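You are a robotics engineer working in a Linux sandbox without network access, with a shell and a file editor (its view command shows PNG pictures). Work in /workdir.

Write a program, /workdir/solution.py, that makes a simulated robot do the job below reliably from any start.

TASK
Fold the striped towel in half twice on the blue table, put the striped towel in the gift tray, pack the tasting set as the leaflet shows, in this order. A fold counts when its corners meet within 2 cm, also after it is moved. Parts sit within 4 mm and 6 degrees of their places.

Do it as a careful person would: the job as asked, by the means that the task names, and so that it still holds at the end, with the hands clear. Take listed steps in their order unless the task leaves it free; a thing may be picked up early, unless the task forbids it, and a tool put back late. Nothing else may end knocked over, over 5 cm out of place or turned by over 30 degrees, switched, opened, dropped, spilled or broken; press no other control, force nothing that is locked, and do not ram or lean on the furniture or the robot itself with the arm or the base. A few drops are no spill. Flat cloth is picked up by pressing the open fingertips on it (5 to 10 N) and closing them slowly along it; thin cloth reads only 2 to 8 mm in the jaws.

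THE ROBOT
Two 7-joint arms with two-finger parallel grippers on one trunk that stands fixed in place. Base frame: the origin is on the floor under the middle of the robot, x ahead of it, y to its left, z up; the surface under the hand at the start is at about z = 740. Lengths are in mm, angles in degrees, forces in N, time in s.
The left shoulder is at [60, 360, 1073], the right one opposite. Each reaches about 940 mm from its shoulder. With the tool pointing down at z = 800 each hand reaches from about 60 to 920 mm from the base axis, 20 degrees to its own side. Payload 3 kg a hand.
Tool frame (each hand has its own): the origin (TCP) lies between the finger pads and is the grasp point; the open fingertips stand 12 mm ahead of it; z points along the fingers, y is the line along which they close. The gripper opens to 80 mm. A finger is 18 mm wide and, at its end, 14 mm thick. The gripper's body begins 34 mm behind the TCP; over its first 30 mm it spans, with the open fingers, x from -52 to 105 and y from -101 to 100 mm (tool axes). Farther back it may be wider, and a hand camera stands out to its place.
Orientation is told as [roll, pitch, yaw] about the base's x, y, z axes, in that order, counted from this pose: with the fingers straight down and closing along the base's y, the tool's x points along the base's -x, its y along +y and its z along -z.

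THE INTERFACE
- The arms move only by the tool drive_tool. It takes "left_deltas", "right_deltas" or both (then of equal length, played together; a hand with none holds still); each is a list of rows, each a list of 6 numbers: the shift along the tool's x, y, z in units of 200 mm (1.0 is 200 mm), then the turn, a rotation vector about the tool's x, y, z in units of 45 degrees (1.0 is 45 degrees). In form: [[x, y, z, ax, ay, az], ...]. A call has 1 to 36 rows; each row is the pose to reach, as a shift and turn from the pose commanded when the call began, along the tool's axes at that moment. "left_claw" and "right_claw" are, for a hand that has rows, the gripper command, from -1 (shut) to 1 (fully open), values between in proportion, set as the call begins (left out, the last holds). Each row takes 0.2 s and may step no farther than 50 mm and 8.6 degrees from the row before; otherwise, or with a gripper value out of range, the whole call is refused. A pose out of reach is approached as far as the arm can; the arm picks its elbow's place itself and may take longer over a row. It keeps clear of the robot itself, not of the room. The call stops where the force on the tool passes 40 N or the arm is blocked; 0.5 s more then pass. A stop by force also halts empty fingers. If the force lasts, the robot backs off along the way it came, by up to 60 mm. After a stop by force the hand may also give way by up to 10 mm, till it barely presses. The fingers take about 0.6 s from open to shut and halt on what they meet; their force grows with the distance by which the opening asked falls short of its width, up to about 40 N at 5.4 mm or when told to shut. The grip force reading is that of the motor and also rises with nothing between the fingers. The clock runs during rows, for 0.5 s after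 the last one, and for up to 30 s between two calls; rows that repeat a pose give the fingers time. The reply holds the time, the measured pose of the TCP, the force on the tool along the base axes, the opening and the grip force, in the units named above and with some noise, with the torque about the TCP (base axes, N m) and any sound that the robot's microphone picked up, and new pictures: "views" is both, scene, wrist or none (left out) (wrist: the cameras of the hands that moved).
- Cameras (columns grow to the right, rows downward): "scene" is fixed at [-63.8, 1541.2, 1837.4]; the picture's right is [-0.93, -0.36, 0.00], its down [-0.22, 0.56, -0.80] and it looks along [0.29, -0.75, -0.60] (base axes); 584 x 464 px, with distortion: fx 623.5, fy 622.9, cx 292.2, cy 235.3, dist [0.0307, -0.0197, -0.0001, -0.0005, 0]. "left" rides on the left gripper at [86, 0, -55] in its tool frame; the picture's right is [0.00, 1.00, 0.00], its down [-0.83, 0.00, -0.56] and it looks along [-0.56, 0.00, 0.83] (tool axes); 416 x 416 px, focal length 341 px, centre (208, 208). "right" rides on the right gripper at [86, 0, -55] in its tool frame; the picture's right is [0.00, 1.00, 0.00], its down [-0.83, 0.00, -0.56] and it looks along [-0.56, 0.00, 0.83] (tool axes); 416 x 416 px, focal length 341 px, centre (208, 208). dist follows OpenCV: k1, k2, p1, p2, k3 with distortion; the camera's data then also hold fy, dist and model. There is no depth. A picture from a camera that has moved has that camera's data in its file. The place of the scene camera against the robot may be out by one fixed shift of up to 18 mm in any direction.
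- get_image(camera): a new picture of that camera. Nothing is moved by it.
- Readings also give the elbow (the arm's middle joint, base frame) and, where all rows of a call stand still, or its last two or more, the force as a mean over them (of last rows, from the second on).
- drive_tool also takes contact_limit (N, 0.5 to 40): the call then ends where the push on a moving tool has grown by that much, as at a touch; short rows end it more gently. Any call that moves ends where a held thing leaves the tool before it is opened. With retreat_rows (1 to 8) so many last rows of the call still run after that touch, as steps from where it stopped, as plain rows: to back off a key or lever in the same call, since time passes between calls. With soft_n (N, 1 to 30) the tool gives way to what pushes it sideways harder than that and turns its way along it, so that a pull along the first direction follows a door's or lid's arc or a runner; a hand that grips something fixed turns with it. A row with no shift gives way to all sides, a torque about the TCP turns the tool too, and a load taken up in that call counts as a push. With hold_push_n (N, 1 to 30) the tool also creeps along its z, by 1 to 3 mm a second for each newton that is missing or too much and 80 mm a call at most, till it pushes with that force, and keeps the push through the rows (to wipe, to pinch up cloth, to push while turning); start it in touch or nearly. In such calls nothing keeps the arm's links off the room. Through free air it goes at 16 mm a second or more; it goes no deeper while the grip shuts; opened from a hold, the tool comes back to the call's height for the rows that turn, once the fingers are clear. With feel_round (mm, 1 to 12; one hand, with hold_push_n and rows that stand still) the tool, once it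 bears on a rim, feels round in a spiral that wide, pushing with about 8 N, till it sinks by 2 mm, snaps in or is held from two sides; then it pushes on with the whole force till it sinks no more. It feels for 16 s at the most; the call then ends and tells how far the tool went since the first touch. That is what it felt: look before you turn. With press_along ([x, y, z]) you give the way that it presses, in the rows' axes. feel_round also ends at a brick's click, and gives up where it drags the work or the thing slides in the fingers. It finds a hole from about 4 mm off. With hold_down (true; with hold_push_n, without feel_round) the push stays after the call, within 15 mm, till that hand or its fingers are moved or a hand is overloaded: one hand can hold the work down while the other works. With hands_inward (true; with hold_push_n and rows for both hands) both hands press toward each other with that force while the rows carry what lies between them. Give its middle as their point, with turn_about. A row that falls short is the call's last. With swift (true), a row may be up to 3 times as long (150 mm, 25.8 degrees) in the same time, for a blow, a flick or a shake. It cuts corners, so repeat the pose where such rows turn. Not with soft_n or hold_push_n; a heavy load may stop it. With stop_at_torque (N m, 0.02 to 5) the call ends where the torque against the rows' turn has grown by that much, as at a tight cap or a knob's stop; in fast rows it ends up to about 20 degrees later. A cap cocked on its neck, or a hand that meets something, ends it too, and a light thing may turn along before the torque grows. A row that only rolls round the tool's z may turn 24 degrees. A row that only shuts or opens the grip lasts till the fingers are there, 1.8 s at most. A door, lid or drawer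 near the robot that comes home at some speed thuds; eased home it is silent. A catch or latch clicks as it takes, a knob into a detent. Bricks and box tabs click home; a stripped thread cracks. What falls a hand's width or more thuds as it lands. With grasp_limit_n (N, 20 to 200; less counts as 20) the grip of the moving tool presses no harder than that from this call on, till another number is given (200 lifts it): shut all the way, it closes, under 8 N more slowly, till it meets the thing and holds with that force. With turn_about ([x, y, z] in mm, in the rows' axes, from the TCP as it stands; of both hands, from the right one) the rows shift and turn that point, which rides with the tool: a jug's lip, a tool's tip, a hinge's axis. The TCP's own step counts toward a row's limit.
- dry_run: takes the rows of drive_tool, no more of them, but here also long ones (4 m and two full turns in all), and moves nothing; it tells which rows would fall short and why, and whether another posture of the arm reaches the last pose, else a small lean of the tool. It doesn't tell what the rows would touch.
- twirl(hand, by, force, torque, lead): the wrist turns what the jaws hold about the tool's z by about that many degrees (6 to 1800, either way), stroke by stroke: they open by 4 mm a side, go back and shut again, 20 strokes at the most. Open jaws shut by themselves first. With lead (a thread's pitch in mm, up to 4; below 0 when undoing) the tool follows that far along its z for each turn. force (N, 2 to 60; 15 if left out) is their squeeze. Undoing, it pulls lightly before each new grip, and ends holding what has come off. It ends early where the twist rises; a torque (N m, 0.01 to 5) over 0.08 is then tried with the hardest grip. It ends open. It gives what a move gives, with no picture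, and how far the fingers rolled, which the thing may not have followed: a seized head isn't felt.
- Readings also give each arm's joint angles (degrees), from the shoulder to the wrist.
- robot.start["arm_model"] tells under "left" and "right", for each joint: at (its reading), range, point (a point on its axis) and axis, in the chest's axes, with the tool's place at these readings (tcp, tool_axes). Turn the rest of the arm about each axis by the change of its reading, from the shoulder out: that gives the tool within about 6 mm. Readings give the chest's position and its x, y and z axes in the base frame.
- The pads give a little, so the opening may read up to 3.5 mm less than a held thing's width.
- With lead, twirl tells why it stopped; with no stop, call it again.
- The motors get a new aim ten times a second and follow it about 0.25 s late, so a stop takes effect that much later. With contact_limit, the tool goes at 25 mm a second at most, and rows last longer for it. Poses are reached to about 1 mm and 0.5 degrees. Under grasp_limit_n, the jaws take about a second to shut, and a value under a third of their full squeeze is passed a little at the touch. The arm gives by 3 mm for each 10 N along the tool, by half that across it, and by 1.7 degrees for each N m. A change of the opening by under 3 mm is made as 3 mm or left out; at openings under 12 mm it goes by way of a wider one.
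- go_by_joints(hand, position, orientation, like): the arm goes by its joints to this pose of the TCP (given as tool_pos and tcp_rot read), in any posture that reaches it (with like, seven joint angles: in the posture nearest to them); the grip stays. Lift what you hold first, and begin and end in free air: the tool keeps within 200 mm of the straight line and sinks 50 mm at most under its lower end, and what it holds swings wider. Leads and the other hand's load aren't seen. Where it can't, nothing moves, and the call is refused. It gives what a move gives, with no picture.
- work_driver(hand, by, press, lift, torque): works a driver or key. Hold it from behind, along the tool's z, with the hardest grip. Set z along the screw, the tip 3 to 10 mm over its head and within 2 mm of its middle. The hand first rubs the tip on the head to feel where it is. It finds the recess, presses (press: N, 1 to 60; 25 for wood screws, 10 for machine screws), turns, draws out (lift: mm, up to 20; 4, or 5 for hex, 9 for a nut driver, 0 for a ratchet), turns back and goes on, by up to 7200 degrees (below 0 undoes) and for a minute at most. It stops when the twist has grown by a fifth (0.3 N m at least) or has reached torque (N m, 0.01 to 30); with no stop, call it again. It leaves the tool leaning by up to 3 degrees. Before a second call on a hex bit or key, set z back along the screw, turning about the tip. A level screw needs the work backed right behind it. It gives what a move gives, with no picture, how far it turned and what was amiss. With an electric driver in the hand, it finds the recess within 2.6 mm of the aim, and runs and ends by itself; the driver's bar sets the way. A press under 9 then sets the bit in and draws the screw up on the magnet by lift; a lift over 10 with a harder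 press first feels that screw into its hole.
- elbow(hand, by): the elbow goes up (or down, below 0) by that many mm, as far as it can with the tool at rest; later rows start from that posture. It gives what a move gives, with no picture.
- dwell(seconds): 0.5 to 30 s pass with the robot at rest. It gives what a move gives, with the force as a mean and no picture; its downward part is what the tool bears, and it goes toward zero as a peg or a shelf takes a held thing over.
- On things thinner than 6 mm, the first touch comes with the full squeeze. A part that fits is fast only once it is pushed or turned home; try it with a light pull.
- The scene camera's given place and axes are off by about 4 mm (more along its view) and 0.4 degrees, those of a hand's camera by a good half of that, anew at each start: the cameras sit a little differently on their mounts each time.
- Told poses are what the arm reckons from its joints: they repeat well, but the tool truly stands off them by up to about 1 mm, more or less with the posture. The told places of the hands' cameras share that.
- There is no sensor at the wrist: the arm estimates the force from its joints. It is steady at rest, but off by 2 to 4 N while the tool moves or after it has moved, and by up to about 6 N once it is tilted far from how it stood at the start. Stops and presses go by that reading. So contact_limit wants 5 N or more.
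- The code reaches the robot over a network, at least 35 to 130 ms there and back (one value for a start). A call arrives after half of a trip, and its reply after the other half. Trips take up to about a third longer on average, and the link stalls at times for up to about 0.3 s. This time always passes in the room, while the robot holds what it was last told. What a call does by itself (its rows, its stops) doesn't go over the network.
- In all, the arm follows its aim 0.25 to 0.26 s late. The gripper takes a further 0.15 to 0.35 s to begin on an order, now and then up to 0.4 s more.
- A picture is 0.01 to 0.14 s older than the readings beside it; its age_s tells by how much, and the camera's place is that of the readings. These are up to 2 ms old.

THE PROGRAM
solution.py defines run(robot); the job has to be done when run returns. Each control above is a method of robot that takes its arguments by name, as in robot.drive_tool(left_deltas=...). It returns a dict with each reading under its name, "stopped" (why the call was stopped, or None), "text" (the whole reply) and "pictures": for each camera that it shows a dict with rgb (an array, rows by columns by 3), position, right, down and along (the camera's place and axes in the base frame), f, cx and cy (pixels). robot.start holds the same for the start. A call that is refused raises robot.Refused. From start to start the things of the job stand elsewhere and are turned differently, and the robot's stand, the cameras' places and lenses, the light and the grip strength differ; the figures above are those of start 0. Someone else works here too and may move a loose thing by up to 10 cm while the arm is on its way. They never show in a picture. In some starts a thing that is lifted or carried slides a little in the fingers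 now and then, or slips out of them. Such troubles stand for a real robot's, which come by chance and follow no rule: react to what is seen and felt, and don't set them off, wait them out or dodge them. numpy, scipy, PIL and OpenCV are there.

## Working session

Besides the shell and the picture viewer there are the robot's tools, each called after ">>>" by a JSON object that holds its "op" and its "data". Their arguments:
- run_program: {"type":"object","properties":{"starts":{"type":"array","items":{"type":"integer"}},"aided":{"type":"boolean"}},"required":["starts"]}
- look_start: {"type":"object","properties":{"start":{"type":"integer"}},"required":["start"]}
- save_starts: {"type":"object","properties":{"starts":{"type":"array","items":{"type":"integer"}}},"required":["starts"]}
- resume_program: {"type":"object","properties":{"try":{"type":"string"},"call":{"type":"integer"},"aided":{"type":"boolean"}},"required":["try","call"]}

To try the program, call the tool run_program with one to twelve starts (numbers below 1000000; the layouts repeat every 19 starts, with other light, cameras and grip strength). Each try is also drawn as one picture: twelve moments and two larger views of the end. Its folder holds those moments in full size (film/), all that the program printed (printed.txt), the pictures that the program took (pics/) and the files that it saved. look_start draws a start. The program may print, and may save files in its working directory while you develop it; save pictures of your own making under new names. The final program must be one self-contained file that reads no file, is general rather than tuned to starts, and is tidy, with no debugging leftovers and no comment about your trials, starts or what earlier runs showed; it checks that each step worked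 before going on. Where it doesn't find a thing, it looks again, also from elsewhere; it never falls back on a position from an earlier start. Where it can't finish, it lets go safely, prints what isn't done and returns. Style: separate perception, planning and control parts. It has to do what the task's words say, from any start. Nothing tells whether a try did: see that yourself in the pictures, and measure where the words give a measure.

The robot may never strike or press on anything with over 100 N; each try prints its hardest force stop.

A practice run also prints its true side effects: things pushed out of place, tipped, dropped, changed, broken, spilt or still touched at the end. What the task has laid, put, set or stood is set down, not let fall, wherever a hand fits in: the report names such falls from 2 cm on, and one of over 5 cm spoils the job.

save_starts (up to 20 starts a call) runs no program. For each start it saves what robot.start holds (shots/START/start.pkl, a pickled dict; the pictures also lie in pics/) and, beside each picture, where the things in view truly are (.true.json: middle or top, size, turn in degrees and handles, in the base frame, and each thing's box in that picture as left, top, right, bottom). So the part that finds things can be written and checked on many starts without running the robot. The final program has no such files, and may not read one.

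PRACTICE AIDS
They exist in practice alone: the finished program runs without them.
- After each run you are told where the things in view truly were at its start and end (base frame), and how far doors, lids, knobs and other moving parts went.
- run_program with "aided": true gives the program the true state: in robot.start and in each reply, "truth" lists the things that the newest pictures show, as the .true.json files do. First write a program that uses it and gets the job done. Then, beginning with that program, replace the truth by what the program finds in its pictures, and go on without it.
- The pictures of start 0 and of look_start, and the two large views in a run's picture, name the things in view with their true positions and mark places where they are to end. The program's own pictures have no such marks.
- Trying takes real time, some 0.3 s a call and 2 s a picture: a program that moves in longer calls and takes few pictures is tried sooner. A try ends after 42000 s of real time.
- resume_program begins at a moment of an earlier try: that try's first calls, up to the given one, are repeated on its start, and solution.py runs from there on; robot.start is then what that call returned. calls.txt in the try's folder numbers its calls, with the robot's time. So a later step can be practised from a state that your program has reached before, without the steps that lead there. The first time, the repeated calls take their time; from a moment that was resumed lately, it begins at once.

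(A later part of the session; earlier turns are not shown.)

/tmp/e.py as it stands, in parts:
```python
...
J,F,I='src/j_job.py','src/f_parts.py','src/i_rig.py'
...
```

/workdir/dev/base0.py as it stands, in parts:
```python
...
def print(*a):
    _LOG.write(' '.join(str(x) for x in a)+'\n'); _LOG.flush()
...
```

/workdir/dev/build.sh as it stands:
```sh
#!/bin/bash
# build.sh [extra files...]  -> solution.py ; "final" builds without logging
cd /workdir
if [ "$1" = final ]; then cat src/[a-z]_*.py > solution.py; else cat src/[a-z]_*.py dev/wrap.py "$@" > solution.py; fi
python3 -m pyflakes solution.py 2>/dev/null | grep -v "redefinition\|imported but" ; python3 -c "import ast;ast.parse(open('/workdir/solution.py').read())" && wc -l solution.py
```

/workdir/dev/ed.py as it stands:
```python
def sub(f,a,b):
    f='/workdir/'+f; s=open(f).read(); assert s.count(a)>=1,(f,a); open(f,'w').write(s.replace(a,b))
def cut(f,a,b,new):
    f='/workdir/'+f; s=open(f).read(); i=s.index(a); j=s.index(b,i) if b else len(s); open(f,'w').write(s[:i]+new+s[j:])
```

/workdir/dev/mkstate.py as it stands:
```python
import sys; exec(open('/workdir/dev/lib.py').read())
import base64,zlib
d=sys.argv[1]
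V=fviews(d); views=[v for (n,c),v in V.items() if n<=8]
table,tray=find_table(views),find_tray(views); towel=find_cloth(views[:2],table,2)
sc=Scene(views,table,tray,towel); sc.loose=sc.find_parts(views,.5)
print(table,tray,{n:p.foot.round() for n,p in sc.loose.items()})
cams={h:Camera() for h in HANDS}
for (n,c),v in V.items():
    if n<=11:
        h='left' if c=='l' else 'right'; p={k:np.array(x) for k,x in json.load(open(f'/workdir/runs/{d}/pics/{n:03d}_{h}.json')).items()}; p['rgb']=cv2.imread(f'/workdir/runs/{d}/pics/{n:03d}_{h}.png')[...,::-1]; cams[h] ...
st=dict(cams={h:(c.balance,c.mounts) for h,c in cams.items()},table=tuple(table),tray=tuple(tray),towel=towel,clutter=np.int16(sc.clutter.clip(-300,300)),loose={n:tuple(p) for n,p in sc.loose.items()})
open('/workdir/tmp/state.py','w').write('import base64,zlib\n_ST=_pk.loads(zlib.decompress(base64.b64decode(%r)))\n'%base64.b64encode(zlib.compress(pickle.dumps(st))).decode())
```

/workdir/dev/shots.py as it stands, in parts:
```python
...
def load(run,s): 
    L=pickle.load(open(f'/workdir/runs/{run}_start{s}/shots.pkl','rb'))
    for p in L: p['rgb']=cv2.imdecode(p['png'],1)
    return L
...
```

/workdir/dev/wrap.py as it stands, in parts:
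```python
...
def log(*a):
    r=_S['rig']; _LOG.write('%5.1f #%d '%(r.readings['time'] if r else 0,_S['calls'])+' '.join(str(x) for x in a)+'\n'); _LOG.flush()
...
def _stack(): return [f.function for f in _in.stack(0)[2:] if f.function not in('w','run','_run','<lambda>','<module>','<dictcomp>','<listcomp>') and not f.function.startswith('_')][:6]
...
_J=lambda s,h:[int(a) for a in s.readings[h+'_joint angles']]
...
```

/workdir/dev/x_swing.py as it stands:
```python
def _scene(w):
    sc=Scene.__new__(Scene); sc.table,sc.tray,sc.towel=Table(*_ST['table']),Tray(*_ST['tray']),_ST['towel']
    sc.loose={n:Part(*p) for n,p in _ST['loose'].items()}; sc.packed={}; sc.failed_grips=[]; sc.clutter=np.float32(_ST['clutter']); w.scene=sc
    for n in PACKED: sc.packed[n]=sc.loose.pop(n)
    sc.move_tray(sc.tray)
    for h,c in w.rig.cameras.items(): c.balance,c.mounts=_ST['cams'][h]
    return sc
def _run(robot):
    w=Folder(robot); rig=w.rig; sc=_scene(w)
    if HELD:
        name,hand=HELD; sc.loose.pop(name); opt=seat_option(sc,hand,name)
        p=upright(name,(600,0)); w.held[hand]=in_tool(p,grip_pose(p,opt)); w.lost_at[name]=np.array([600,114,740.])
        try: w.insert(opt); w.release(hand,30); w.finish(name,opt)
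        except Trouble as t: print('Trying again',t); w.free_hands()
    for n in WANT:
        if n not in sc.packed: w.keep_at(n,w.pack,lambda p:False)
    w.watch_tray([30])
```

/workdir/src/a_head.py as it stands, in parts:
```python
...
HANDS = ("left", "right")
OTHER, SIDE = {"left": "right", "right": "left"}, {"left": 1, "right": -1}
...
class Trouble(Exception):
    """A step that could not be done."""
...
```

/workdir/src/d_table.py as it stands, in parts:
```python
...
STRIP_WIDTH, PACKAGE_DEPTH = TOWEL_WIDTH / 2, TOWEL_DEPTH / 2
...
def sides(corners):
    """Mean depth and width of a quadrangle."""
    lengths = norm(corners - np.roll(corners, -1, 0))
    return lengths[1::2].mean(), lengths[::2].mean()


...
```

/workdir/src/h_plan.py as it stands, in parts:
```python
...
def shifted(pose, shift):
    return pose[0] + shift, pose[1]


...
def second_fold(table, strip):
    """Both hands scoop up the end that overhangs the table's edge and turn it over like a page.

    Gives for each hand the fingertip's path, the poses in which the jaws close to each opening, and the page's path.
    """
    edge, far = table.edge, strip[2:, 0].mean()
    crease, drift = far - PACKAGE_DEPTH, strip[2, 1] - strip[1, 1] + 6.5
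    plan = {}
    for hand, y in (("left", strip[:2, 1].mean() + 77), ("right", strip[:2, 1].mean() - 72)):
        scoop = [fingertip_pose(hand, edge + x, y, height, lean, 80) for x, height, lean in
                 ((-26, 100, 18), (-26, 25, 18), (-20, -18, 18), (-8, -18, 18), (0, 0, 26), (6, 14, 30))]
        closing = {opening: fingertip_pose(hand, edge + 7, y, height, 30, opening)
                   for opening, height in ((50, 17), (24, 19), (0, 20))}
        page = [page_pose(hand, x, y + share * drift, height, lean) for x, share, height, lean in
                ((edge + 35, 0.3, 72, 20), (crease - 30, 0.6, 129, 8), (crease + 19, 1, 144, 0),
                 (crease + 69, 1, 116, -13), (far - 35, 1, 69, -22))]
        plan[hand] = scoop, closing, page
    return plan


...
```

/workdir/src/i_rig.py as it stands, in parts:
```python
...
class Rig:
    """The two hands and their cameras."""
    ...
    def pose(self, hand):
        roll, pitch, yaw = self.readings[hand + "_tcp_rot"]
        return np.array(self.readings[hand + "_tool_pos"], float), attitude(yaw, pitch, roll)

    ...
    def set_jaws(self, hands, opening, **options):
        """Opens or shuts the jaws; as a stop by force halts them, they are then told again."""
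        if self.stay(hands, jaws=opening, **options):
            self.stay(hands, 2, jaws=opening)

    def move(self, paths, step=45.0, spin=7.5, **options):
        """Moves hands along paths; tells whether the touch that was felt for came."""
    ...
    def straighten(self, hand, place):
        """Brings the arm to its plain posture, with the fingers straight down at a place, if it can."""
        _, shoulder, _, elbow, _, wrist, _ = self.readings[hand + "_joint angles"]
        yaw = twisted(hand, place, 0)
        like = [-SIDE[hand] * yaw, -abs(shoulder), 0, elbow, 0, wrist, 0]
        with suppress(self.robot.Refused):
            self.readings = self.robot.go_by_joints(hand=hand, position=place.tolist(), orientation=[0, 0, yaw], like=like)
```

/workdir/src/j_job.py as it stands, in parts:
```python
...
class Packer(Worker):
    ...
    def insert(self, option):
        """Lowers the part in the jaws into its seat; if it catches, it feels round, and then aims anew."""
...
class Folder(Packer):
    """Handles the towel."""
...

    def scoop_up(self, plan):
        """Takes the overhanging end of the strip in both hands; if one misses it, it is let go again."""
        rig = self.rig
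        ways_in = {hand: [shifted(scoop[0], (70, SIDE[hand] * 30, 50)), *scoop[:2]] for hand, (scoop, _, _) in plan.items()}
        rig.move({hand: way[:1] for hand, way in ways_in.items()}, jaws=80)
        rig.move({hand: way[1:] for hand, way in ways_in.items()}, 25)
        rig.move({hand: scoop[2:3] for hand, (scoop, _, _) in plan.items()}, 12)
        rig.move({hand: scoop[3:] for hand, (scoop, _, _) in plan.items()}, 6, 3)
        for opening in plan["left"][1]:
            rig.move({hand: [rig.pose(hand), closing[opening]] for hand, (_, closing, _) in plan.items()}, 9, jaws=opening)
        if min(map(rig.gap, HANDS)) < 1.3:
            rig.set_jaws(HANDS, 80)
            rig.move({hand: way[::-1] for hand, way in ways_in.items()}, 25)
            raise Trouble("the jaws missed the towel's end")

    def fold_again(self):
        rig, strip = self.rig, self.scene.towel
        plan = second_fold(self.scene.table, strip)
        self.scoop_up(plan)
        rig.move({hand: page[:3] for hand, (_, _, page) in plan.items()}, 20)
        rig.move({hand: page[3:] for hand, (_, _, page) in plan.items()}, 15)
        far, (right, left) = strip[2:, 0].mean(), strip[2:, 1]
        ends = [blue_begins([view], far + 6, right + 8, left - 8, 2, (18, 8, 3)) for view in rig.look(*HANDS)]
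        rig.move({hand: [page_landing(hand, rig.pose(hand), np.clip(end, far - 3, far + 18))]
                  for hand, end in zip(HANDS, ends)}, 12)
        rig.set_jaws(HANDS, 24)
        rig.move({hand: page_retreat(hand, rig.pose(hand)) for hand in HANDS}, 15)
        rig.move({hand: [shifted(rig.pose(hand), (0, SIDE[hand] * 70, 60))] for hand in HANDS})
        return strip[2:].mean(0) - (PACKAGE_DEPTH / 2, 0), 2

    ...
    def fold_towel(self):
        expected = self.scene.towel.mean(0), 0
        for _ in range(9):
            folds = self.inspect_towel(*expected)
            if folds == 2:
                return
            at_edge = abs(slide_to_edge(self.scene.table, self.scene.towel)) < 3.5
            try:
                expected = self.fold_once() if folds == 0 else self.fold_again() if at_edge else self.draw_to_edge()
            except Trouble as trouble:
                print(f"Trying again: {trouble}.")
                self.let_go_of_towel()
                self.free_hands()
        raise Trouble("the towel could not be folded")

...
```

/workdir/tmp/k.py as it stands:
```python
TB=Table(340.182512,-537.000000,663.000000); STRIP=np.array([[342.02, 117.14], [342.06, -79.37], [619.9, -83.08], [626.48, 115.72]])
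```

>>> {"op": "resume_program", "data": {"try": "061_start959160", "call": 51}}

```text
start 959160: the program ran to its end; ended at 115 s after 2 calls; force stops 0; side effects: set towel is still touched; picture: runs/062_start959160/film.png
truly, at the start (base frame, mm): striped towel middle [543.0, 77.0, 741.0], its own corners [[394.0, 273.0, 741.0], [397.0, -121.0, 742.0], [693.0, -119.0, 741.0], [690.0, 275.0, 741.0]], 98% lying open; blue table top [690.0, 60.0, 740.0], turned -90.0 degrees; gift tray top [589.0, -308.0, 745.0], turned 82.0 degrees; gift tray middle [555.0, -304.0, 752.0], turned 82.0 degrees; tea caddy middle [617.0, 555.0, 772.0], turned 28.0 degrees; tea caddy middle [761.0, 228.0, 772.0], turned 46.0 degrees; tasting cup middle [635.0, 384.0, 765.0], turned 33.0 degrees; cup infuser middle [739.0, 389.0, 760.0], turned -13.0 degrees; cup lid middle [530.0, 530.0, 752.0], turned -148.0 degrees; caddy lid middle [540.0, 430.0, 749.0], turned -70.0 degrees; caddy lid middle [517.0, 330.0, 749.0], turned -98.0 degrees; samples carton middle [925.0, -380.0, 805.0], turned -93.0 degrees
truly, at the end (base frame, mm): striped towel middle [525.0, 23.0, 773.0], its own corners [[512.0, 114.0, 879.0], [511.0, 112.0, 877.0], [628.0, 113.0, 741.0], [628.0, 116.0, 743.0]], 28% lying open; blue table top [690.0, 60.0, 740.0], turned -90.0 degrees; gift tray middle [555.0, -304.0, 752.0], turned 82.0 degrees; tea caddy middle [617.0, 555.0, 772.0], turned 28.0 degrees; tea caddy middle [762.0, 510.0, 772.0], turned 79.0 degrees; tasting cup middle [635.0, 384.0, 765.0], turned 33.0 degrees; cup infuser middle [739.0, 389.0, 760.0], turned -13.0 degrees; cup lid middle [530.0, 530.0, 752.0], turned -148.0 degrees; caddy lid middle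 [540.0, 430.0, 749.0], turned -70.0 degrees; caddy lid middle [517.0, 330.0, 749.0], turned -98.0 degrees; leaflet middle [921.0, 46.0, 873.0], turned -89.0 degrees
```

```bash
cd /workdir; cat runs/$(ls runs|tail -1)/log.txt | cut -c1-700
```

```text
111.5 #0 time: 111.5
left_tool_pos: [493.2, 98.7, 884.8]
left_tcp_rot: [0.1, -0.2, -90.2]
left_wrist_force: [-0.8, -0.1, -0.4]
left_moment: [-0.08, -0.17, -0.02]
left_finger_gap: 2.4
left_finger_force: 33.0
left_joint angles: [-109.6, -13.7, 141.7, 136.0, 15.4, 33.9, -70.1]
left_elbow: [153.9, 247.1, 1365.0]
right_tool_pos: [493.1, -51.2, 883.3]
right_tcp_rot: [0.0, -0.2, 89.5]
right_wrist_force: [2.3, 1.5, 0.2]
right_moment: [-0.34, 0.16, 0.11]
right_finger_gap: 2.4
right_finger_force: 33.1
right_joint angles: [5.7, 16.4, 29.2, 130.9, -13.5, 35.4, -44.6]
right_elbow: [213.9, -304.1, 1356.0]
left joints allow a turn about the tool's z of: [140.0, -40.0]
right joints allow a turn about the tool's z of: [40.0, -190.0]
chest position: [-0.2, -0.0, 1072.8]
chest axes: [[1.0, 0.0, 0.0003], [0.0, 1.0, 0.0], [-0.0003, 0.0, 1.0]]
111.5 #0 left hand would fall short: row 2 (row 2: the arm would meet the other arm; short by 8.0 mm and 2.0 degrees; another posture of the arm reaches the last pose)
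114.9 #1   !  ['left hand out of reach, approached as far as the arm can: row 2 (row 2: the arm would meet the other arm; short by 8.0 mm and 2.0 degrees)'] [([511.8, 99.1, 874.2], [-125, -16, 155, 130, 14, 39, -70]), ([518.5, -50.6, 868.4], [-37, 73, 82, 116, -72, 77, -14])] []
114.9 #1 time: 114.9
left_tool_pos: [511.8, 99.1, 874.2]
left_tcp_rot: [-4.3, -0.2, -89.8]
left_wrist_force: [-1.1, -0.8, -0.3]
left_moment: [0.02, -0.14, -0.07]
left_finger_gap: 2.4
left_finger_force: 33.5
left_joint angles: [-125.4, -16.7, 155.3, 130.1, 14.7, 39.2, -70.9]
left_elbow: [182.1, 246.9, 1353.9]
left hand out of reach, approached as far as the arm can: row 2 (row 2: the arm would meet the other arm; short by 8.0 mm and 2.0 degrees)
right_tool_pos: [518.5, -50.6, 868.4]
right_tcp_rot: [6.6, -0.1, 89.9]
right_wrist_force: [3.2, 0.4, 2.0]
right_moment: [-0.07, 0.04, 0.2]
right_finger_gap: 2.4
right_finger_force: 33.7
right_joint angles: [-37.9, 73.9, 82.7, 116.7, -72.0, 77.9, -14.9]
right_elbow: [352.0, -484.0, 1151.0]
left joints allow a turn about the tool's z of: [140.0, -220.0]
right joints allow a turn about the tool's z of: [160.0, -190.0]
chest position: [0.1, -0.0, 1072.8]
chest axes: [[1.0, -0.0001, 0.0], [0.0001, 1.0, 0.0], [0.0, 0.0, 1.0]]
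114.9 #1 {'left': array([588.2,  98.7, 809. ]), 'right': array([588.2, -50.3, 809. ])}
114.9 #1 END
```

```bash
cd /workdir && python3 - <<'EOF'
import pickle,glob,numpy as np
for f in sorted(glob.glob('runs/04[0-4]*/shots.pkl')+glob.glob('runs/054*/shots.pkl')):
    S=pickle.load(open(f,'rb')); s=int(f.split('start')[1].split('/')[0])
    k=[i for i,p in enumerate(S) if 'fold_again' in p['tag']]
    if not k: continue
    i=k[0]; J=lambda p:' '.join('%4d'%a for a in p['joints'])
    print('%s L%-2d'%(f[5:8],s%19),'x%4d y%4d'%tuple(S[i]['tcp'][0][:2]),'| insp L',J(S[i-2])[:14],'R',J(S[i-1])[:14],'| page L',J(S[i]),'R',J(S[i+1]))
EOF
```

```text
040 L1  x 486 y-102 | insp L   10  -36   19 R   36  -25    4 | page L   25   26    2  122   11   51  -71 R   -7   39   41  115  -16   53  -46
040 L3  x 538 y-104 | insp L   15  -26   11 R   37  -18    0 | page L    1   35   24  112   -6   55  -60 R    4   40   27  105   -8   57  -54
040 L4  x 586 y-107 | insp L   18  -17    6 R    8  -12   23 | page L   -2   42   29  101  -12   61  -58 R   -1   50   36   92  -18   65  -50
040 L8  x 537 y -72 | insp L   19  -23   11 R   22  -22   10 | page L   -7   42   38  108  -17   58  -50 R   -2   39   32  109  -11   57  -54
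040 L11 x 486 y -50 | insp L   33  -28    5 R   26  -32    8 | page L    7   32   25  116   -2   52  -56 R    0   30   29  122   -6   50  -57
040 L12 x 537 y-107 | insp L   18  -26    9 R   25  -18   10 | page L  -12   40   40  111  -19   57  -52 R    3   40   29  105   -9   58  -53
040 L13 x 638 y-101 | insp L   14   -9    7 R   30   -4    0 | page L    1   49   26   86  -12   68  -60 R    1   56   33   79  -18   72  -53
040 L14 x 490 y-104 | insp L   17  -35   12 R   28  -25   11 | page L   24   27    3  121   11   51  -70 R   -5   38   39  115  -15   53  -46
040 L15 x 489 y-105 | insp L   11  -36   18 R   23  -25   16 | page L   32   27   -4  121   15   52  -73 R   -9   41   44  115  -19   54  -43
040 L16 x 489 y-105 | insp L   15  -35   15 R   29  -25   11 | page L   17   27   10  122    6   50  -67 R   -3   38   37  114  -13   53  -48
040 L17 x 585 y-104 | insp L    6  -18   17 R   15  -11   16 | page L  -13   48   42  100  -24   64  -51 R    2   47   30   93  -13   64  -54
040 L18 x 636 y -49 | insp L   24   -5    3 R  -17  -10   40 | page L   10   51   20   80   -6   70  -60 R  -10   56   43   85  -27   72  -52
042 L0  x 487 y -75 | insp L   23  -31   11 R   31  -28    6 | page L   10   30   20  119    0   50  -60 R   -2   33   33  119   -9   51  -53
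042 L1  x 487 y-106 | insp L    9  -36   20 R   49  -25   -7 | page L   21   26    6  122    9   50  -69 R   -4   38   39  115  -14   53  -47
042 L2  x 586 y -49 | insp L   24  -13    6 R   -4  -18   30 | page L    7   45   24   94   -7   63  -57 R  -20   56   53   98  -35   69  -44
042 L3  x 538 y-104 | insp L   11  -26   15 R   26  -18   10 | page L   -4   37   30  111  -10   56  -57 R    5   40   27  105   -7   58  -54
042 L4  x 587 y-108 | insp L   16  -17    8 R   19  -11   13 | page L   -3   43   30  101  -13   61  -58 R    4   47   29   93  -11   64  -54
042 L5  x 487 y -51 | insp L   38  -27    0 R   25  -32    8 | page L   16   31   16  116    3   52  -60 R   -7   33   35  121  -11   51  -54
042 L6  x 586 y-106 | insp L   12  -17   12 R   17  -11   15 | page L   -8   45   36  100  -18   62  -55 R    2   47   30   93  -13   64  -53
042 L7  x 538 y-103 | insp L   15  -26   12 R   31  -18    5 | page L    2   35   24  111   -5   55  -60 R    4   40   28  105   -8   57  -54
042 L8  x 536 y -74 | insp L   19  -23   11 R   22  -22   10 | page L   -7   42   38  108  -17   58  -50 R   -1   39   31  109  -11   57  -54
042 L9  x 536 y -81 | insp L   22  -24    8 R   24  -21    9 | page L   -4   39   34  109  -13   57  -53 R    0   39   30  108  -10   56  -55
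042 L10 x 586 y -66 | insp L   24  -14    4 R   -2  -16   29 | page L    6   43   23   96   -7   62  -58 R  -14   53   46   97  -28   66  -47
042 L11 x 486 y -51 | insp L   29  -28    9 R   27  -32    6 | page L    2   34   31  117   -7   52  -53 R    9   28   19  122    1   50  -62
044 L4  x 586 y-104 | insp L   13  -17   10 R   11  -11   20 | page L   -6   44   33  100  -16   62  -56 R    0   48   34   93  -16   64  -52
044 L8  x 538 y -73 | insp L   20  -23   10 R   23  -22    9 | page L   -4   40   35  108  -14   57  -52 R   -1   39   31  108  -10   57  -55
044 L10 x 587 y -65 | insp L   25  -14    4 R    1  -16   25 | page L    5   43   24   96   -7   62  -58 R  -11   50   42   97  -24   65  -50
044 L11 x 487 y -51 | insp L   30  -28    7 R   26  -32    7 | page L    4   34   29  116   -5   52  -54 R    4   29   23  121   -1   50  -60
044 L13 x 638 y-106 | insp L   21   -9    1 R   16   -3   14 | page L    3   48   22   87   -9   67  -62 R   -1   58   38   78  -23   73  -51
044 L4  x 588 y-100 | insp L   15  -17    8 R   13  -11   18 | page L   -3   44   31   99  -14   62  -57 R    0   47   32   94  -14   64  -53
044 L8  x 541 y -75 | insp L   16  -23   14 R   23  -21    9 | page L  -10   44   41  108  -20   59  -48 R    0   39   30  107  -10   57  -55
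044 L11 x 489 y -52 | insp L   31  -28    7 R   26  -32    8 | page L    4   33   28  116   -5   52  -54 R    2   30   26  121   -3   51  -59
054 L10 x 587 y -63 | insp L   24  -14    5 R   -1  -16   29 | page L    5   44   25   96   -9   62  -57 R  -14   52   46   98  -28   66  -47
```

```bash
cd /workdir && sed -i 's/if n<=8\]/if n<=9]/; s/if n<=11:/if n<=int(sys.argv[2]) and (n<=9 or (n,"l") in V and (n,"r") in V):/' dev/mkstate.py && python3 dev/mkstate.py 061_start959160 30 && cat > dev/x_fold2.py <<'EOF'
_p2=Rig.play
def _jplay(s,rows,jaws=None,**o):
    r=_p2(s,rows,jaws,**o); R=s.readings
    log('  J',_stack()[1:3],*[(h[0],np.round(R[h+'_tool_pos']).astype(int).tolist(),_J(s,h),np.round(R[h+'_elbow']).astype(int).tolist()) for h in HANDS]); return r
Rig.play=_jplay
def _run(robot):
    w=Folder(robot); rig=w.rig; sc=_scene(w); sc.loose.pop('red caddy',None)
    log([_J(rig,h) for h in HANDS])
    it=w.inspect_towel; first=[1]
    def insp(place,folds):
        if first: first.pop(); return it(np.array(PLACE),1)
        return it(place,folds)
    w.inspect_towel=insp; w.fold_towel()
EOF
echo "PACKED=[]; PLACE=[525.,19.]" > tmp/k.py; dev/build.sh tmp/state.py dev/x_swing.py dev/x_fold2.py tmp/k.py
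```

```text
Table(edge=np.float64(340.58193070218175), right=np.float64(-537.0), left=np.float64(663.0)) Tray(middle=array([ 429.23, -284.86]), row=np.float64(82.83836290025009)) {'cup lid': array([530., 530., 740.]), 'infuser': array([740., 388., 740.]), 'green caddy': array([617., 555., 740.]), 'green lid': array([540., 430., 740.]), 'red caddy': array([760., 226., 740.]), 'cup': array([636., 385., 740.]), 'red lid': array([517., 330., 740.])}
2024 solution.py
```

>>> {"op": "resume_program", "data": {"try": "061_start959160", "call": 34}}

```text
start 959160: the program ran to its end; ended at 124 s after 23 calls; force stops 0; side effects: none; picture: runs/063_start959160/film.png
truly, at the start (base frame, mm): striped towel middle [543.0, 77.0, 741.0], its own corners [[394.0, 273.0, 741.0], [397.0, -121.0, 742.0], [693.0, -119.0, 741.0], [690.0, 275.0, 741.0]], 98% lying open; blue table top [690.0, 60.0, 740.0], turned -90.0 degrees; gift tray top [589.0, -308.0, 745.0], turned 82.0 degrees; gift tray middle [555.0, -304.0, 752.0], turned 82.0 degrees; tea caddy middle [617.0, 555.0, 772.0], turned 28.0 degrees; tea caddy middle [761.0, 228.0, 772.0], turned 46.0 degrees; tasting cup middle [635.0, 384.0, 765.0], turned 33.0 degrees; cup infuser middle [739.0, 389.0, 760.0], turned -13.0 degrees; cup lid middle [530.0, 530.0, 752.0], turned -148.0 degrees; caddy lid middle [540.0, 430.0, 749.0], turned -70.0 degrees; caddy lid middle [517.0, 330.0, 749.0], turned -98.0 degrees; samples carton middle [925.0, -380.0, 805.0], turned -93.0 degrees
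truly, at the end (base frame, mm): striped towel middle [520.0, 25.0, 745.0], its own corners [[477.0, 122.0, 760.0], [462.0, 119.0, 759.0], [626.0, 116.0, 741.0], [626.0, 119.0, 743.0]], 29% lying open; blue table top [690.0, 60.0, 740.0], turned -90.0 degrees; gift tray top [589.0, -308.0, 745.0], turned 82.0 degrees; gift tray middle [555.0, -304.0, 752.0], turned 82.0 degrees; tea caddy middle [617.0, 555.0, 772.0], turned 28.0 degrees; tea caddy middle [762.0, 510.0, 772.0], turned 79.0 degrees; tasting cup middle [635.0, 384.0, 765.0], turned 33.0 degrees; cup infuser middle [739.0, 389.0, 760.0], turned -13.0 degrees; cup lid middle [530.0, 530.0, 752.0], turned -148.0 degrees; caddy lid middle [540.0, 430.0, 749.0], turned -70.0 degrees; caddy lid middle [517.0, 330.0, 749.0], turned -98.0 degrees
t115 Trying again: a pose is out of reach.
```

```bash
cd /workdir; cat runs/$(ls runs|tail -1)/log.txt | grep -v "^ *[0-9.]* #[0-9]*   \." | cut -c1-260
```

```text
 77.5 #0 [[-15, 12, 36, 118, -8, 51, 24], [22, -5, 19, 148, 3, 36, 39]]
 79.8 #1   J ['go', 'inspect_towel'] ('l', [474, 168, 1058], [-15, -9, 38, 127, 6, 72, 0], [83, 314, 1395]) ('r', [474, -131, 1057], [18, -5, 10, 124, 2, 72, 7], [106, -330, 1395])
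 80.7 #2   J ['look', 'inspect_towel'] ('l', [474, 168, 1058], [-15, -9, 38, 127, 6, 72, 0], [83, 314, 1395]) ('r', [474, -131, 1057], [18, -5, 10, 124, 2, 72, 7], [106, -330, 1395])
 80.7 #2   find_cloth [[374.8, 117.8], [372.0, -79.5], [669.2, -81.9], [674.6, 116.6]] sides [298.5 197.9]  
 85.8 #3   J ['go', 'draw_to_edge'] ('l', [473, 287, 1058], [-22, -16, 30, 134, 6, 72, -15], [54, 312, 1396]) ('r', [418, 20, 775], [34, 28, 10, 131, -14, 21, 57], [236, -222, 1311])
 86.8 #4   J ['press_on_cloth', 'draw_to_edge'] ('l', [472, 287, 1058], [-22, -16, 30, 134, 6, 72, -15], [54, 312, 1396]) ('r', [417, 18, 758], [34, 31, 9, 130, -15, 19, 57], [243, -215, 1301])
 88.3 #5   J ['press_on_cloth', 'draw_to_edge'] ('l', [472, 287, 1058], [-22, -16, 30, 134, 6, 72, -15], [54, 312, 1396]) ('r', [418, 19, 755], [35, 31, 9, 130, -15, 19, 57], [245, -213, 1299])
 90.9 #6   J ['shift', 'draw_to_edge'] ('l', [472, 287, 1058], [-22, -16, 30, 134, 6, 72, -15], [54, 312, 1396]) ('r', [366, 20, 754], [39, 28, 8, 136, -16, 15, 62], [224, -207, 1311])
 92.0 #7   J ['shift', 'draw_to_edge'] ('l', [472, 287, 1058], [-22, -16, 30, 134, 6, 72, -15], [54, 312, 1396]) ('r', [366, 18, 813], [36, 19, 13, 139, -11, 22, 59], [194, -239, 1345])
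 94.4 #8   J ['go', 'inspect_towel'] ('l', [420, 168, 1057], [-13, -20, 38, 135, 13, 73, -3], [23, 299, 1392]) ('r', [420, -132, 1057], [23, -13, 7, 133, 4, 71, 8], [64, -346, 1399])
 95.2 #9   J ['look', 'inspect_towel'] ('l', [420, 168, 1057], [-13, -20, 38, 135, 13, 73, -3], [23, 299, 1392]) ('r', [420, -131, 1057], [23, -13, 7, 133, 4, 71, 8], [64, -346, 1399])
 95.2 #9   find_cloth [[342.0, 118.1], [342.0, -78.6], [619.2, -80.9], [622.7, 118.0]] sides [278.9 197.8]  
 95.2 #9 > fold_again
 98.5 #10   J ['scoop_up', 'fold_again'] ('l', [419, 127, 914], [-12, -10, 47, 160, -14, 12, -41], [71, 300, 1394]) ('r', [419, -81, 915], [24, -3, 12, 153, -33, 18, -22], [111, -318, 1393])
100.6 #11   J ['scoop_up', 'fold_again'] ('l', [348, 98, 788], [-86, -23, 132, 161, -19, -10, -19], [110, 179, 1340]) ('r', [347, -52, 788], [30, 18, 10, 146, -85, 14, 33], [204, -258, 1348])
102.1 #12   J ['scoop_up', 'fold_again'] ('l', [355, 97, 746], [-94, -33, 141, 157, -20, -16, -16], [130, 136, 1300]) ('r', [355, -52, 746], [31, 26, 8, 140, -97, 15, 44], [238, -237, 1318])
104.5 #13   J ['scoop_up', 'fold_again'] ('l', [375, 96, 785], [-74, -38, 126, 160, -9, -21, -17], [60, 115, 1288]) ('r', [374, -52, 784], [33, 19, 9, 143, -105, 23, 53], [205, -246, 1343])
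106.1 #14   J ['scoop_up', 'fold_again'] ('l', [362, 97, 780], [-72, -39, 127, 161, -8, -21, -16], [50, 112, 1285]) ('r', [363, -52, 780], [34, 20, 10, 144, -106, 24, 55], [204, -243, 1342])
107.7 #15   J ['scoop_up', 'fold_again'] ('l', [352, 97, 776], [-70, -40, 127, 162, -7, -22, -15], [42, 110, 1282]) ('r', [352, -53, 776], [34, 20, 10, 145, -106, 25, 58], [203, -242, 1342])
109.2 #16   J ['scoop_up', 'fold_again'] ('l', [340, 97, 770], [-69, -41, 129, 163, -6, -23, -13], [33, 106, 1277]) ('r', [341, -52, 770], [35, 20, 11, 145, -108, 26, 60], [203, -238, 1340])
109.2 #16   scoop_up gaps 2.6 2.4 
112.0 #17   J ['fold_again', 'fold_towel'] ('l', [492, 102, 884], [-107, -13, 139, 136, 16, 34, -71], [153, 247, 1365]) ('r', [490, -48, 884], [6, 16, 28, 131, -14, 35, -43], [211, -303, 1357])
115.4 #18   !  ['left hand out of reach, approached as far as the arm can: row 2 (row 2: the arm would meet the other arm; short by 8.0 mm and 2.0 degrees)'] [([509.5, 101.5, 873.5], [-123, -16, 153, 130, 15, 39, -72]), ([516.1, -47.9, 870.1], [-37, 73, 82, 11
115.4 #18   J ['fold_again', 'fold_towel'] ('l', [510, 102, 874], [-123, -16, 153, 130, 15, 39, -72], [181, 246, 1354]) ('r', [516, -48, 870], [-37, 73, 82, 116, -71, 77, -14], [352, -482, 1152])
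115.4 #18 PRINT Trying again: a pose is out of reach.
117.0 #19   J ['let_go_of_towel', 'fold_towel'] ('l', [510, 102, 785], [-113, -33, 145, 127, 39, 34, -88], [195, 167, 1299]) ('r', [517, -48, 785], [-34, 78, 73, 115, -78, 71, -14], [364, -473, 1116])
118.1 #20   J ['set_jaws', 'let_go_of_towel'] ('l', [510, 102, 785], [-113, -33, 146, 127, 39, 34, -88], [195, 167, 1299]) ('r', [516, -48, 785], [-34, 78, 73, 115, -78, 71, -14], [363, -473, 1116])
119.3 #21   J ['shift', 'let_go_of_towel'] ('l', [510, 101, 904], [-102, -16, 131, 129, 21, 45, -76], [151, 232, 1359]) ('r', [517, -48, 905], [-38, 71, 86, 116, -68, 80, -15], [347, -484, 1166])
119.3 #21 > free_hands
122.9 #22   J ['go', 'inspect_towel'] ('l', [421, 168, 1058], [-100, 24, 132, 135, -15, 74, 21], [105, 449, 1384]) ('r', [421, -130, 1058], [-62, 56, 110, 129, -42, 90, 50], [244, -541, 1273])
123.6 #23   J ['look', 'inspect_towel'] ('l', [421, 168, 1058], [-100, 24, 132, 135, -14, 74, 21], [105, 449, 1384]) ('r', [421, -130, 1057], [-62, 56, 110, 129, -42, 90, 49], [244, -542, 1272])
123.6 #23   find_cloth [[459.8, 124.2], [451.4, -74.6], [615.8, -78.9], [626.7, 119.7]] sides [165.7 198.9]  
123.6 #23 END
```

```bash
cd /workdir && python3 - <<'EOF'
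import re,glob,numpy as np
A=[]
for f in sorted(glob.glob('runs/03[5-9]*/log.txt')+glob.glob('runs/04[0-4]*/log.txt')+glob.glob('runs/054*/log.txt')):
    t=open(f).read()
    if '> fold_once' not in t: continue
    for m in re.finditer(r'sides \[ *([\d.]+) +([\d.]+) *\]',t): A.append((float(m[1]),float(m[2]),f))
for name,sel in(('open',lambda d,w:w>300),('strip',lambda d,w:w<300 and d>220),('pack',lambda d,w:d<=220)):
    B=np.array([a[:2] for a in A if sel(*a[:2])]); print(name,len(B),np.percentile(B,[0,2,10,50,90,98,100],axis=0).round(1).T.tolist())
import pickle
for f in sorted(glob.glob('runs/04[0-4]*/shots.pkl')):
    S=pickle.load(open(f,'rb')); s=int(f.split('start')[1].split('/')[0])
    k=[i for i,p in enumerate(S) if 'inspect_towel' in p['tag']]
    if k: i=k[0]; print(s%19,[int(a) for a in S[i]['joints'][:5]],[int(a) for a in S[i+1]['joints'][:5]],end=' | ')
EOF
```

```text
open 98 [[297.3, 297.9, 298.7, 299.5, 300.2, 300.5, 300.5], [387.1, 387.7, 388.5, 390.4, 393.1, 394.5, 394.9]]
strip 139 [[254.2, 267.2, 275.8, 281.0, 298.8, 299.4, 299.8], [194.2, 195.8, 197.5, 199.4, 201.3, 202.1, 202.4]]
pack 33 [[148.5, 148.6, 148.8, 150.2, 151.0, 151.9, 152.5], [198.8, 199.6, 200.3, 202.1, 204.2, 205.1, 205.3]]
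1 [9, -25, 2, 144, 0] [32, -2, 10, 121, 5] | 3 [11, -14, 5, 134, 0] [33, 0, 1, 119, 3] | 4 [18, -13, 1, 134, 0] [22, -3, 11, 123, 3] | 8 [17, -12, 13, 132, 5] [13, -15, 12, 135, 4] | 11 [23, -10, 14, 130, 6] [13, -24, 7, 143, 2] | 12 [14, -11, 8, 131, 2] [17, -5, 13, 124, 3] | 13 [-7, -6, 19, 125, 0] [31, 9, 3, 105, 2] | 14 [16, -19, 8, 139, 3] [20, -12, 13, 132, 5] | 15 [4, -26, 5, 145, 0] [17, -1, 26, 119, 5] | 16 [17, -22, 10, 141, 5] [21, -17, 12, 136, 6] | 17 [4, -13, 6, 133, 0] [32, 6, 5, 110, 3] | 18 [19, 11, 9, 104, 0] [2, 2, 14, 115, -1] | 0 [18, -15, 11, 135, 5] [19, -17, 9, 137, 4] | 1 [3, -26, 8, 145, 1] [44, -1, -1, 120, 5] | 2 [18, 2, 14, 115, 1] [22, -8, -4, 128, -1] | 3 [6, -14, 10, 134, 1] [22, 0, 13, 119, 3] | 4 [16, -13, 3, 133, 0] [31, -3, 2, 123, 2] | 5 [29, -10, 3, 131, 3] [14, -17, 9, 137, 3] | 6 [7, -7, 9, 127, 0] [35, 3, -2, 113, 2] | 7 [13, -11, 9, 131, 2] [24, -5, 6, 125, 2] | 8 [17, -12, 12, 132, 4] [13, -15, 12, 135, 4] | 9 [15, -8, 12, 127, 3] [15, -9, 10, 129, 3] | 10 [16, 5, 9, 111, 0] [11, 2, 9, 115, 0] | 11 [21, -10, 16, 130, 6] [13, -24, 6, 143, 2] | 4 [15, -14, 4, 134, 0] [28, -4, 5, 123, 3] | 8 [17, -12, 12, 132, 4] [15, -15, 10, 135, 4] | 10 [16, 5, 9, 111, 0] [11, 2, 9, 115, 0] | 11 [22, -10, 15, 129, 6] [13, -23, 7, 143, 2] | 13 [2, -6, 9, 125, 0] [14, 11, 21, 104, 0] | 4 [14, -14, 5, 134, 1] [19, -3, 14, 122, 3] | 8 [16, -12, 14, 132, 5] [16, -14, 9, 134, 3] | 11 [23, -10, 14, 129, 6] [13, -24, 7, 143, 2] | 
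```

```bash
cd /workdir && python3 - <<'EOF'
exec(open('dev/ed.py').read())
s=open('src/d_table.py').read()
s+='''

def corners_meet(package):
    """Whether the twice folded towel is as small as it is only when its layers lie flat and match."""
    depth, width = sides(package)
    return depth < PACKAGE_DEPTH + 12 and width < STRIP_WIDTH + 20
'''
open('src/d_table.py','w').write(s)
sub('src/h_plan.py',"""        closing = {opening""","""        scoop.insert(0, shifted(scoop[0], (70, SIDE[hand] * 30, 50)))
        closing = {opening""")
cut('src/j_job.py',"    def scoop_up(self, plan):","        far, (right, left) = strip",'''    def leave_edge(self, plan):
        """Lets go of the strip's end and takes the hands back the way they came."""
        self.rig.set_jaws(HANDS, 80)
        self.rig.move({hand: scoop[2::-1] for hand, (scoop, _, _) in plan.items()}, 25)

    def scoop_up(self, plan):
        """Takes the overhanging end of the strip in both hands; if one misses it, it is let go again."""
        rig = self.rig
        rig.move({hand: scoop[:1] for hand, (scoop, _, _) in plan.items()}, jaws=80)
        rig.move({hand: scoop[1:3] for hand, (scoop, _, _) in plan.items()}, 25)
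        rig.move({hand: scoop[3:4] for hand, (scoop, _, _) in plan.items()}, 12)
        rig.move({hand: scoop[4:] for hand, (scoop, _, _) in plan.items()}, 6, 3)
        for opening in plan["left"][1]:
            rig.move({hand: [rig.pose(hand), closing[opening]] for hand, (_, closing, _) in plan.items()}, 9, jaws=opening)
        if min(map(rig.gap, HANDS)) < 1.3:
            self.leave_edge(plan)
            raise Trouble("the jaws missed the towel's end")

    def turn_page(self, plan):
        """Carries the strip's end over to the far end; if that is cut short, it is laid back at the edge."""
        rig = self.rig
        try:
            rig.move({hand: page[:3] for hand, (_, _, page) in plan.items()}, 20)
            rig.move({hand: page[3:] for hand, (_, _, page) in plan.items()}, 15)
        except Trouble:
            rig.move({hand: [page[0], closing[0]] for hand, (_, closing, page) in plan.items()}, 15)
            self.leave_edge(plan)
            raise

    def fold_again(self):
        rig, strip = self.rig, self.scene.towel
        plan = second_fold(self.scene.table, strip)
        self.scoop_up(plan)
        self.turn_page(plan)
''')
sub('src/j_job.py',"""            if folds == 2:
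                return
""","""            if folds == 2:
                if not corners_meet(self.scene.towel):
                    raise Trouble("the corners of the folded towel do not meet")
                return
            for hand in HANDS:
                self.rig.straighten(hand, self.rig.pose(hand)[0])
""")
EOF
cat > tmp/k2.py <<'EOF'
_tp=Folder.turn_page; _once=[1]
def _sabtp(s,plan):
    if _once:
        _once.pop(); mv=s.rig.move; n=[0]
        def m(paths,*a,**k):
            n[0]+=1
            if n[0]==2:
                mv({h:p[:1] for h,p in paths.items()},*a,**k); raise Trouble('sabotage')
            return mv(paths,*a,**k)
        s.rig.move=m
    return _tp(s,plan)
Folder.turn_page=_sabtp
EOF
dev/build.sh tmp/state.py dev/x_swing.py dev/x_fold2.py tmp/k.py tmp/k2.py
```

```text
2060 solution.py
```

>>> {"op": "resume_program", "data": {"try": "061_start959160", "call": 34}}

```text
start 959160: the program ran to its end; ended at 165 s after 45 calls; force stops 0; side effects: none; picture: runs/064_start959160/film.png
truly, at the start (base frame, mm): striped towel middle [543.0, 77.0, 741.0], its own corners [[394.0, 273.0, 741.0], [397.0, -121.0, 742.0], [693.0, -119.0, 741.0], [690.0, 275.0, 741.0]], 98% lying open; blue table top [690.0, 60.0, 740.0], turned -90.0 degrees; gift tray top [589.0, -308.0, 745.0], turned 82.0 degrees; gift tray middle [555.0, -304.0, 752.0], turned 82.0 degrees; tea caddy middle [617.0, 555.0, 772.0], turned 28.0 degrees; tea caddy middle [761.0, 228.0, 772.0], turned 46.0 degrees; tasting cup middle [635.0, 384.0, 765.0], turned 33.0 degrees; cup infuser middle [739.0, 389.0, 760.0], turned -13.0 degrees; cup lid middle [530.0, 530.0, 752.0], turned -148.0 degrees; caddy lid middle [540.0, 430.0, 749.0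], turned -70.0 degrees; caddy lid middle [517.0, 330.0, 749.0], turned -98.0 degrees; samples carton middle [925.0, -380.0, 805.0], turned -93.0 degrees
truly, at the end (base frame, mm): striped towel middle [555.0, 30.0, 744.0], its own corners [[633.0, 124.0, 746.0], [628.0, 124.0, 749.0], [637.0, 114.0, 741.0], [637.0, 117.0, 743.0]], 26% lying open; blue table top [690.0, 60.0, 740.0], turned -90.0 degrees; gift tray top [589.0, -308.0, 745.0], turned 82.0 degrees; gift tray middle [555.0, -304.0, 752.0], turned 82.0 degrees; tea caddy middle [617.0, 555.0, 772.0], turned 28.0 degrees; tea caddy middle [762.0, 510.0, 772.0], turned 79.0 degrees; tasting cup middle [635.0, 384.0, 765.0], turned 33.0 degrees; cup infuser middle [739.0, 389.0, 760.0], turned -13.0 degrees; cup lid middle [530.0, 530.0, 752.0], turned -148.0 degrees; caddy lid middle [540.0, 430.0, 749.0], turned -70.0 degrees; caddy lid middle [517.0, 330.0, 749.0], turned -98.0 degrees
t125 Trying again: sabotage.
```

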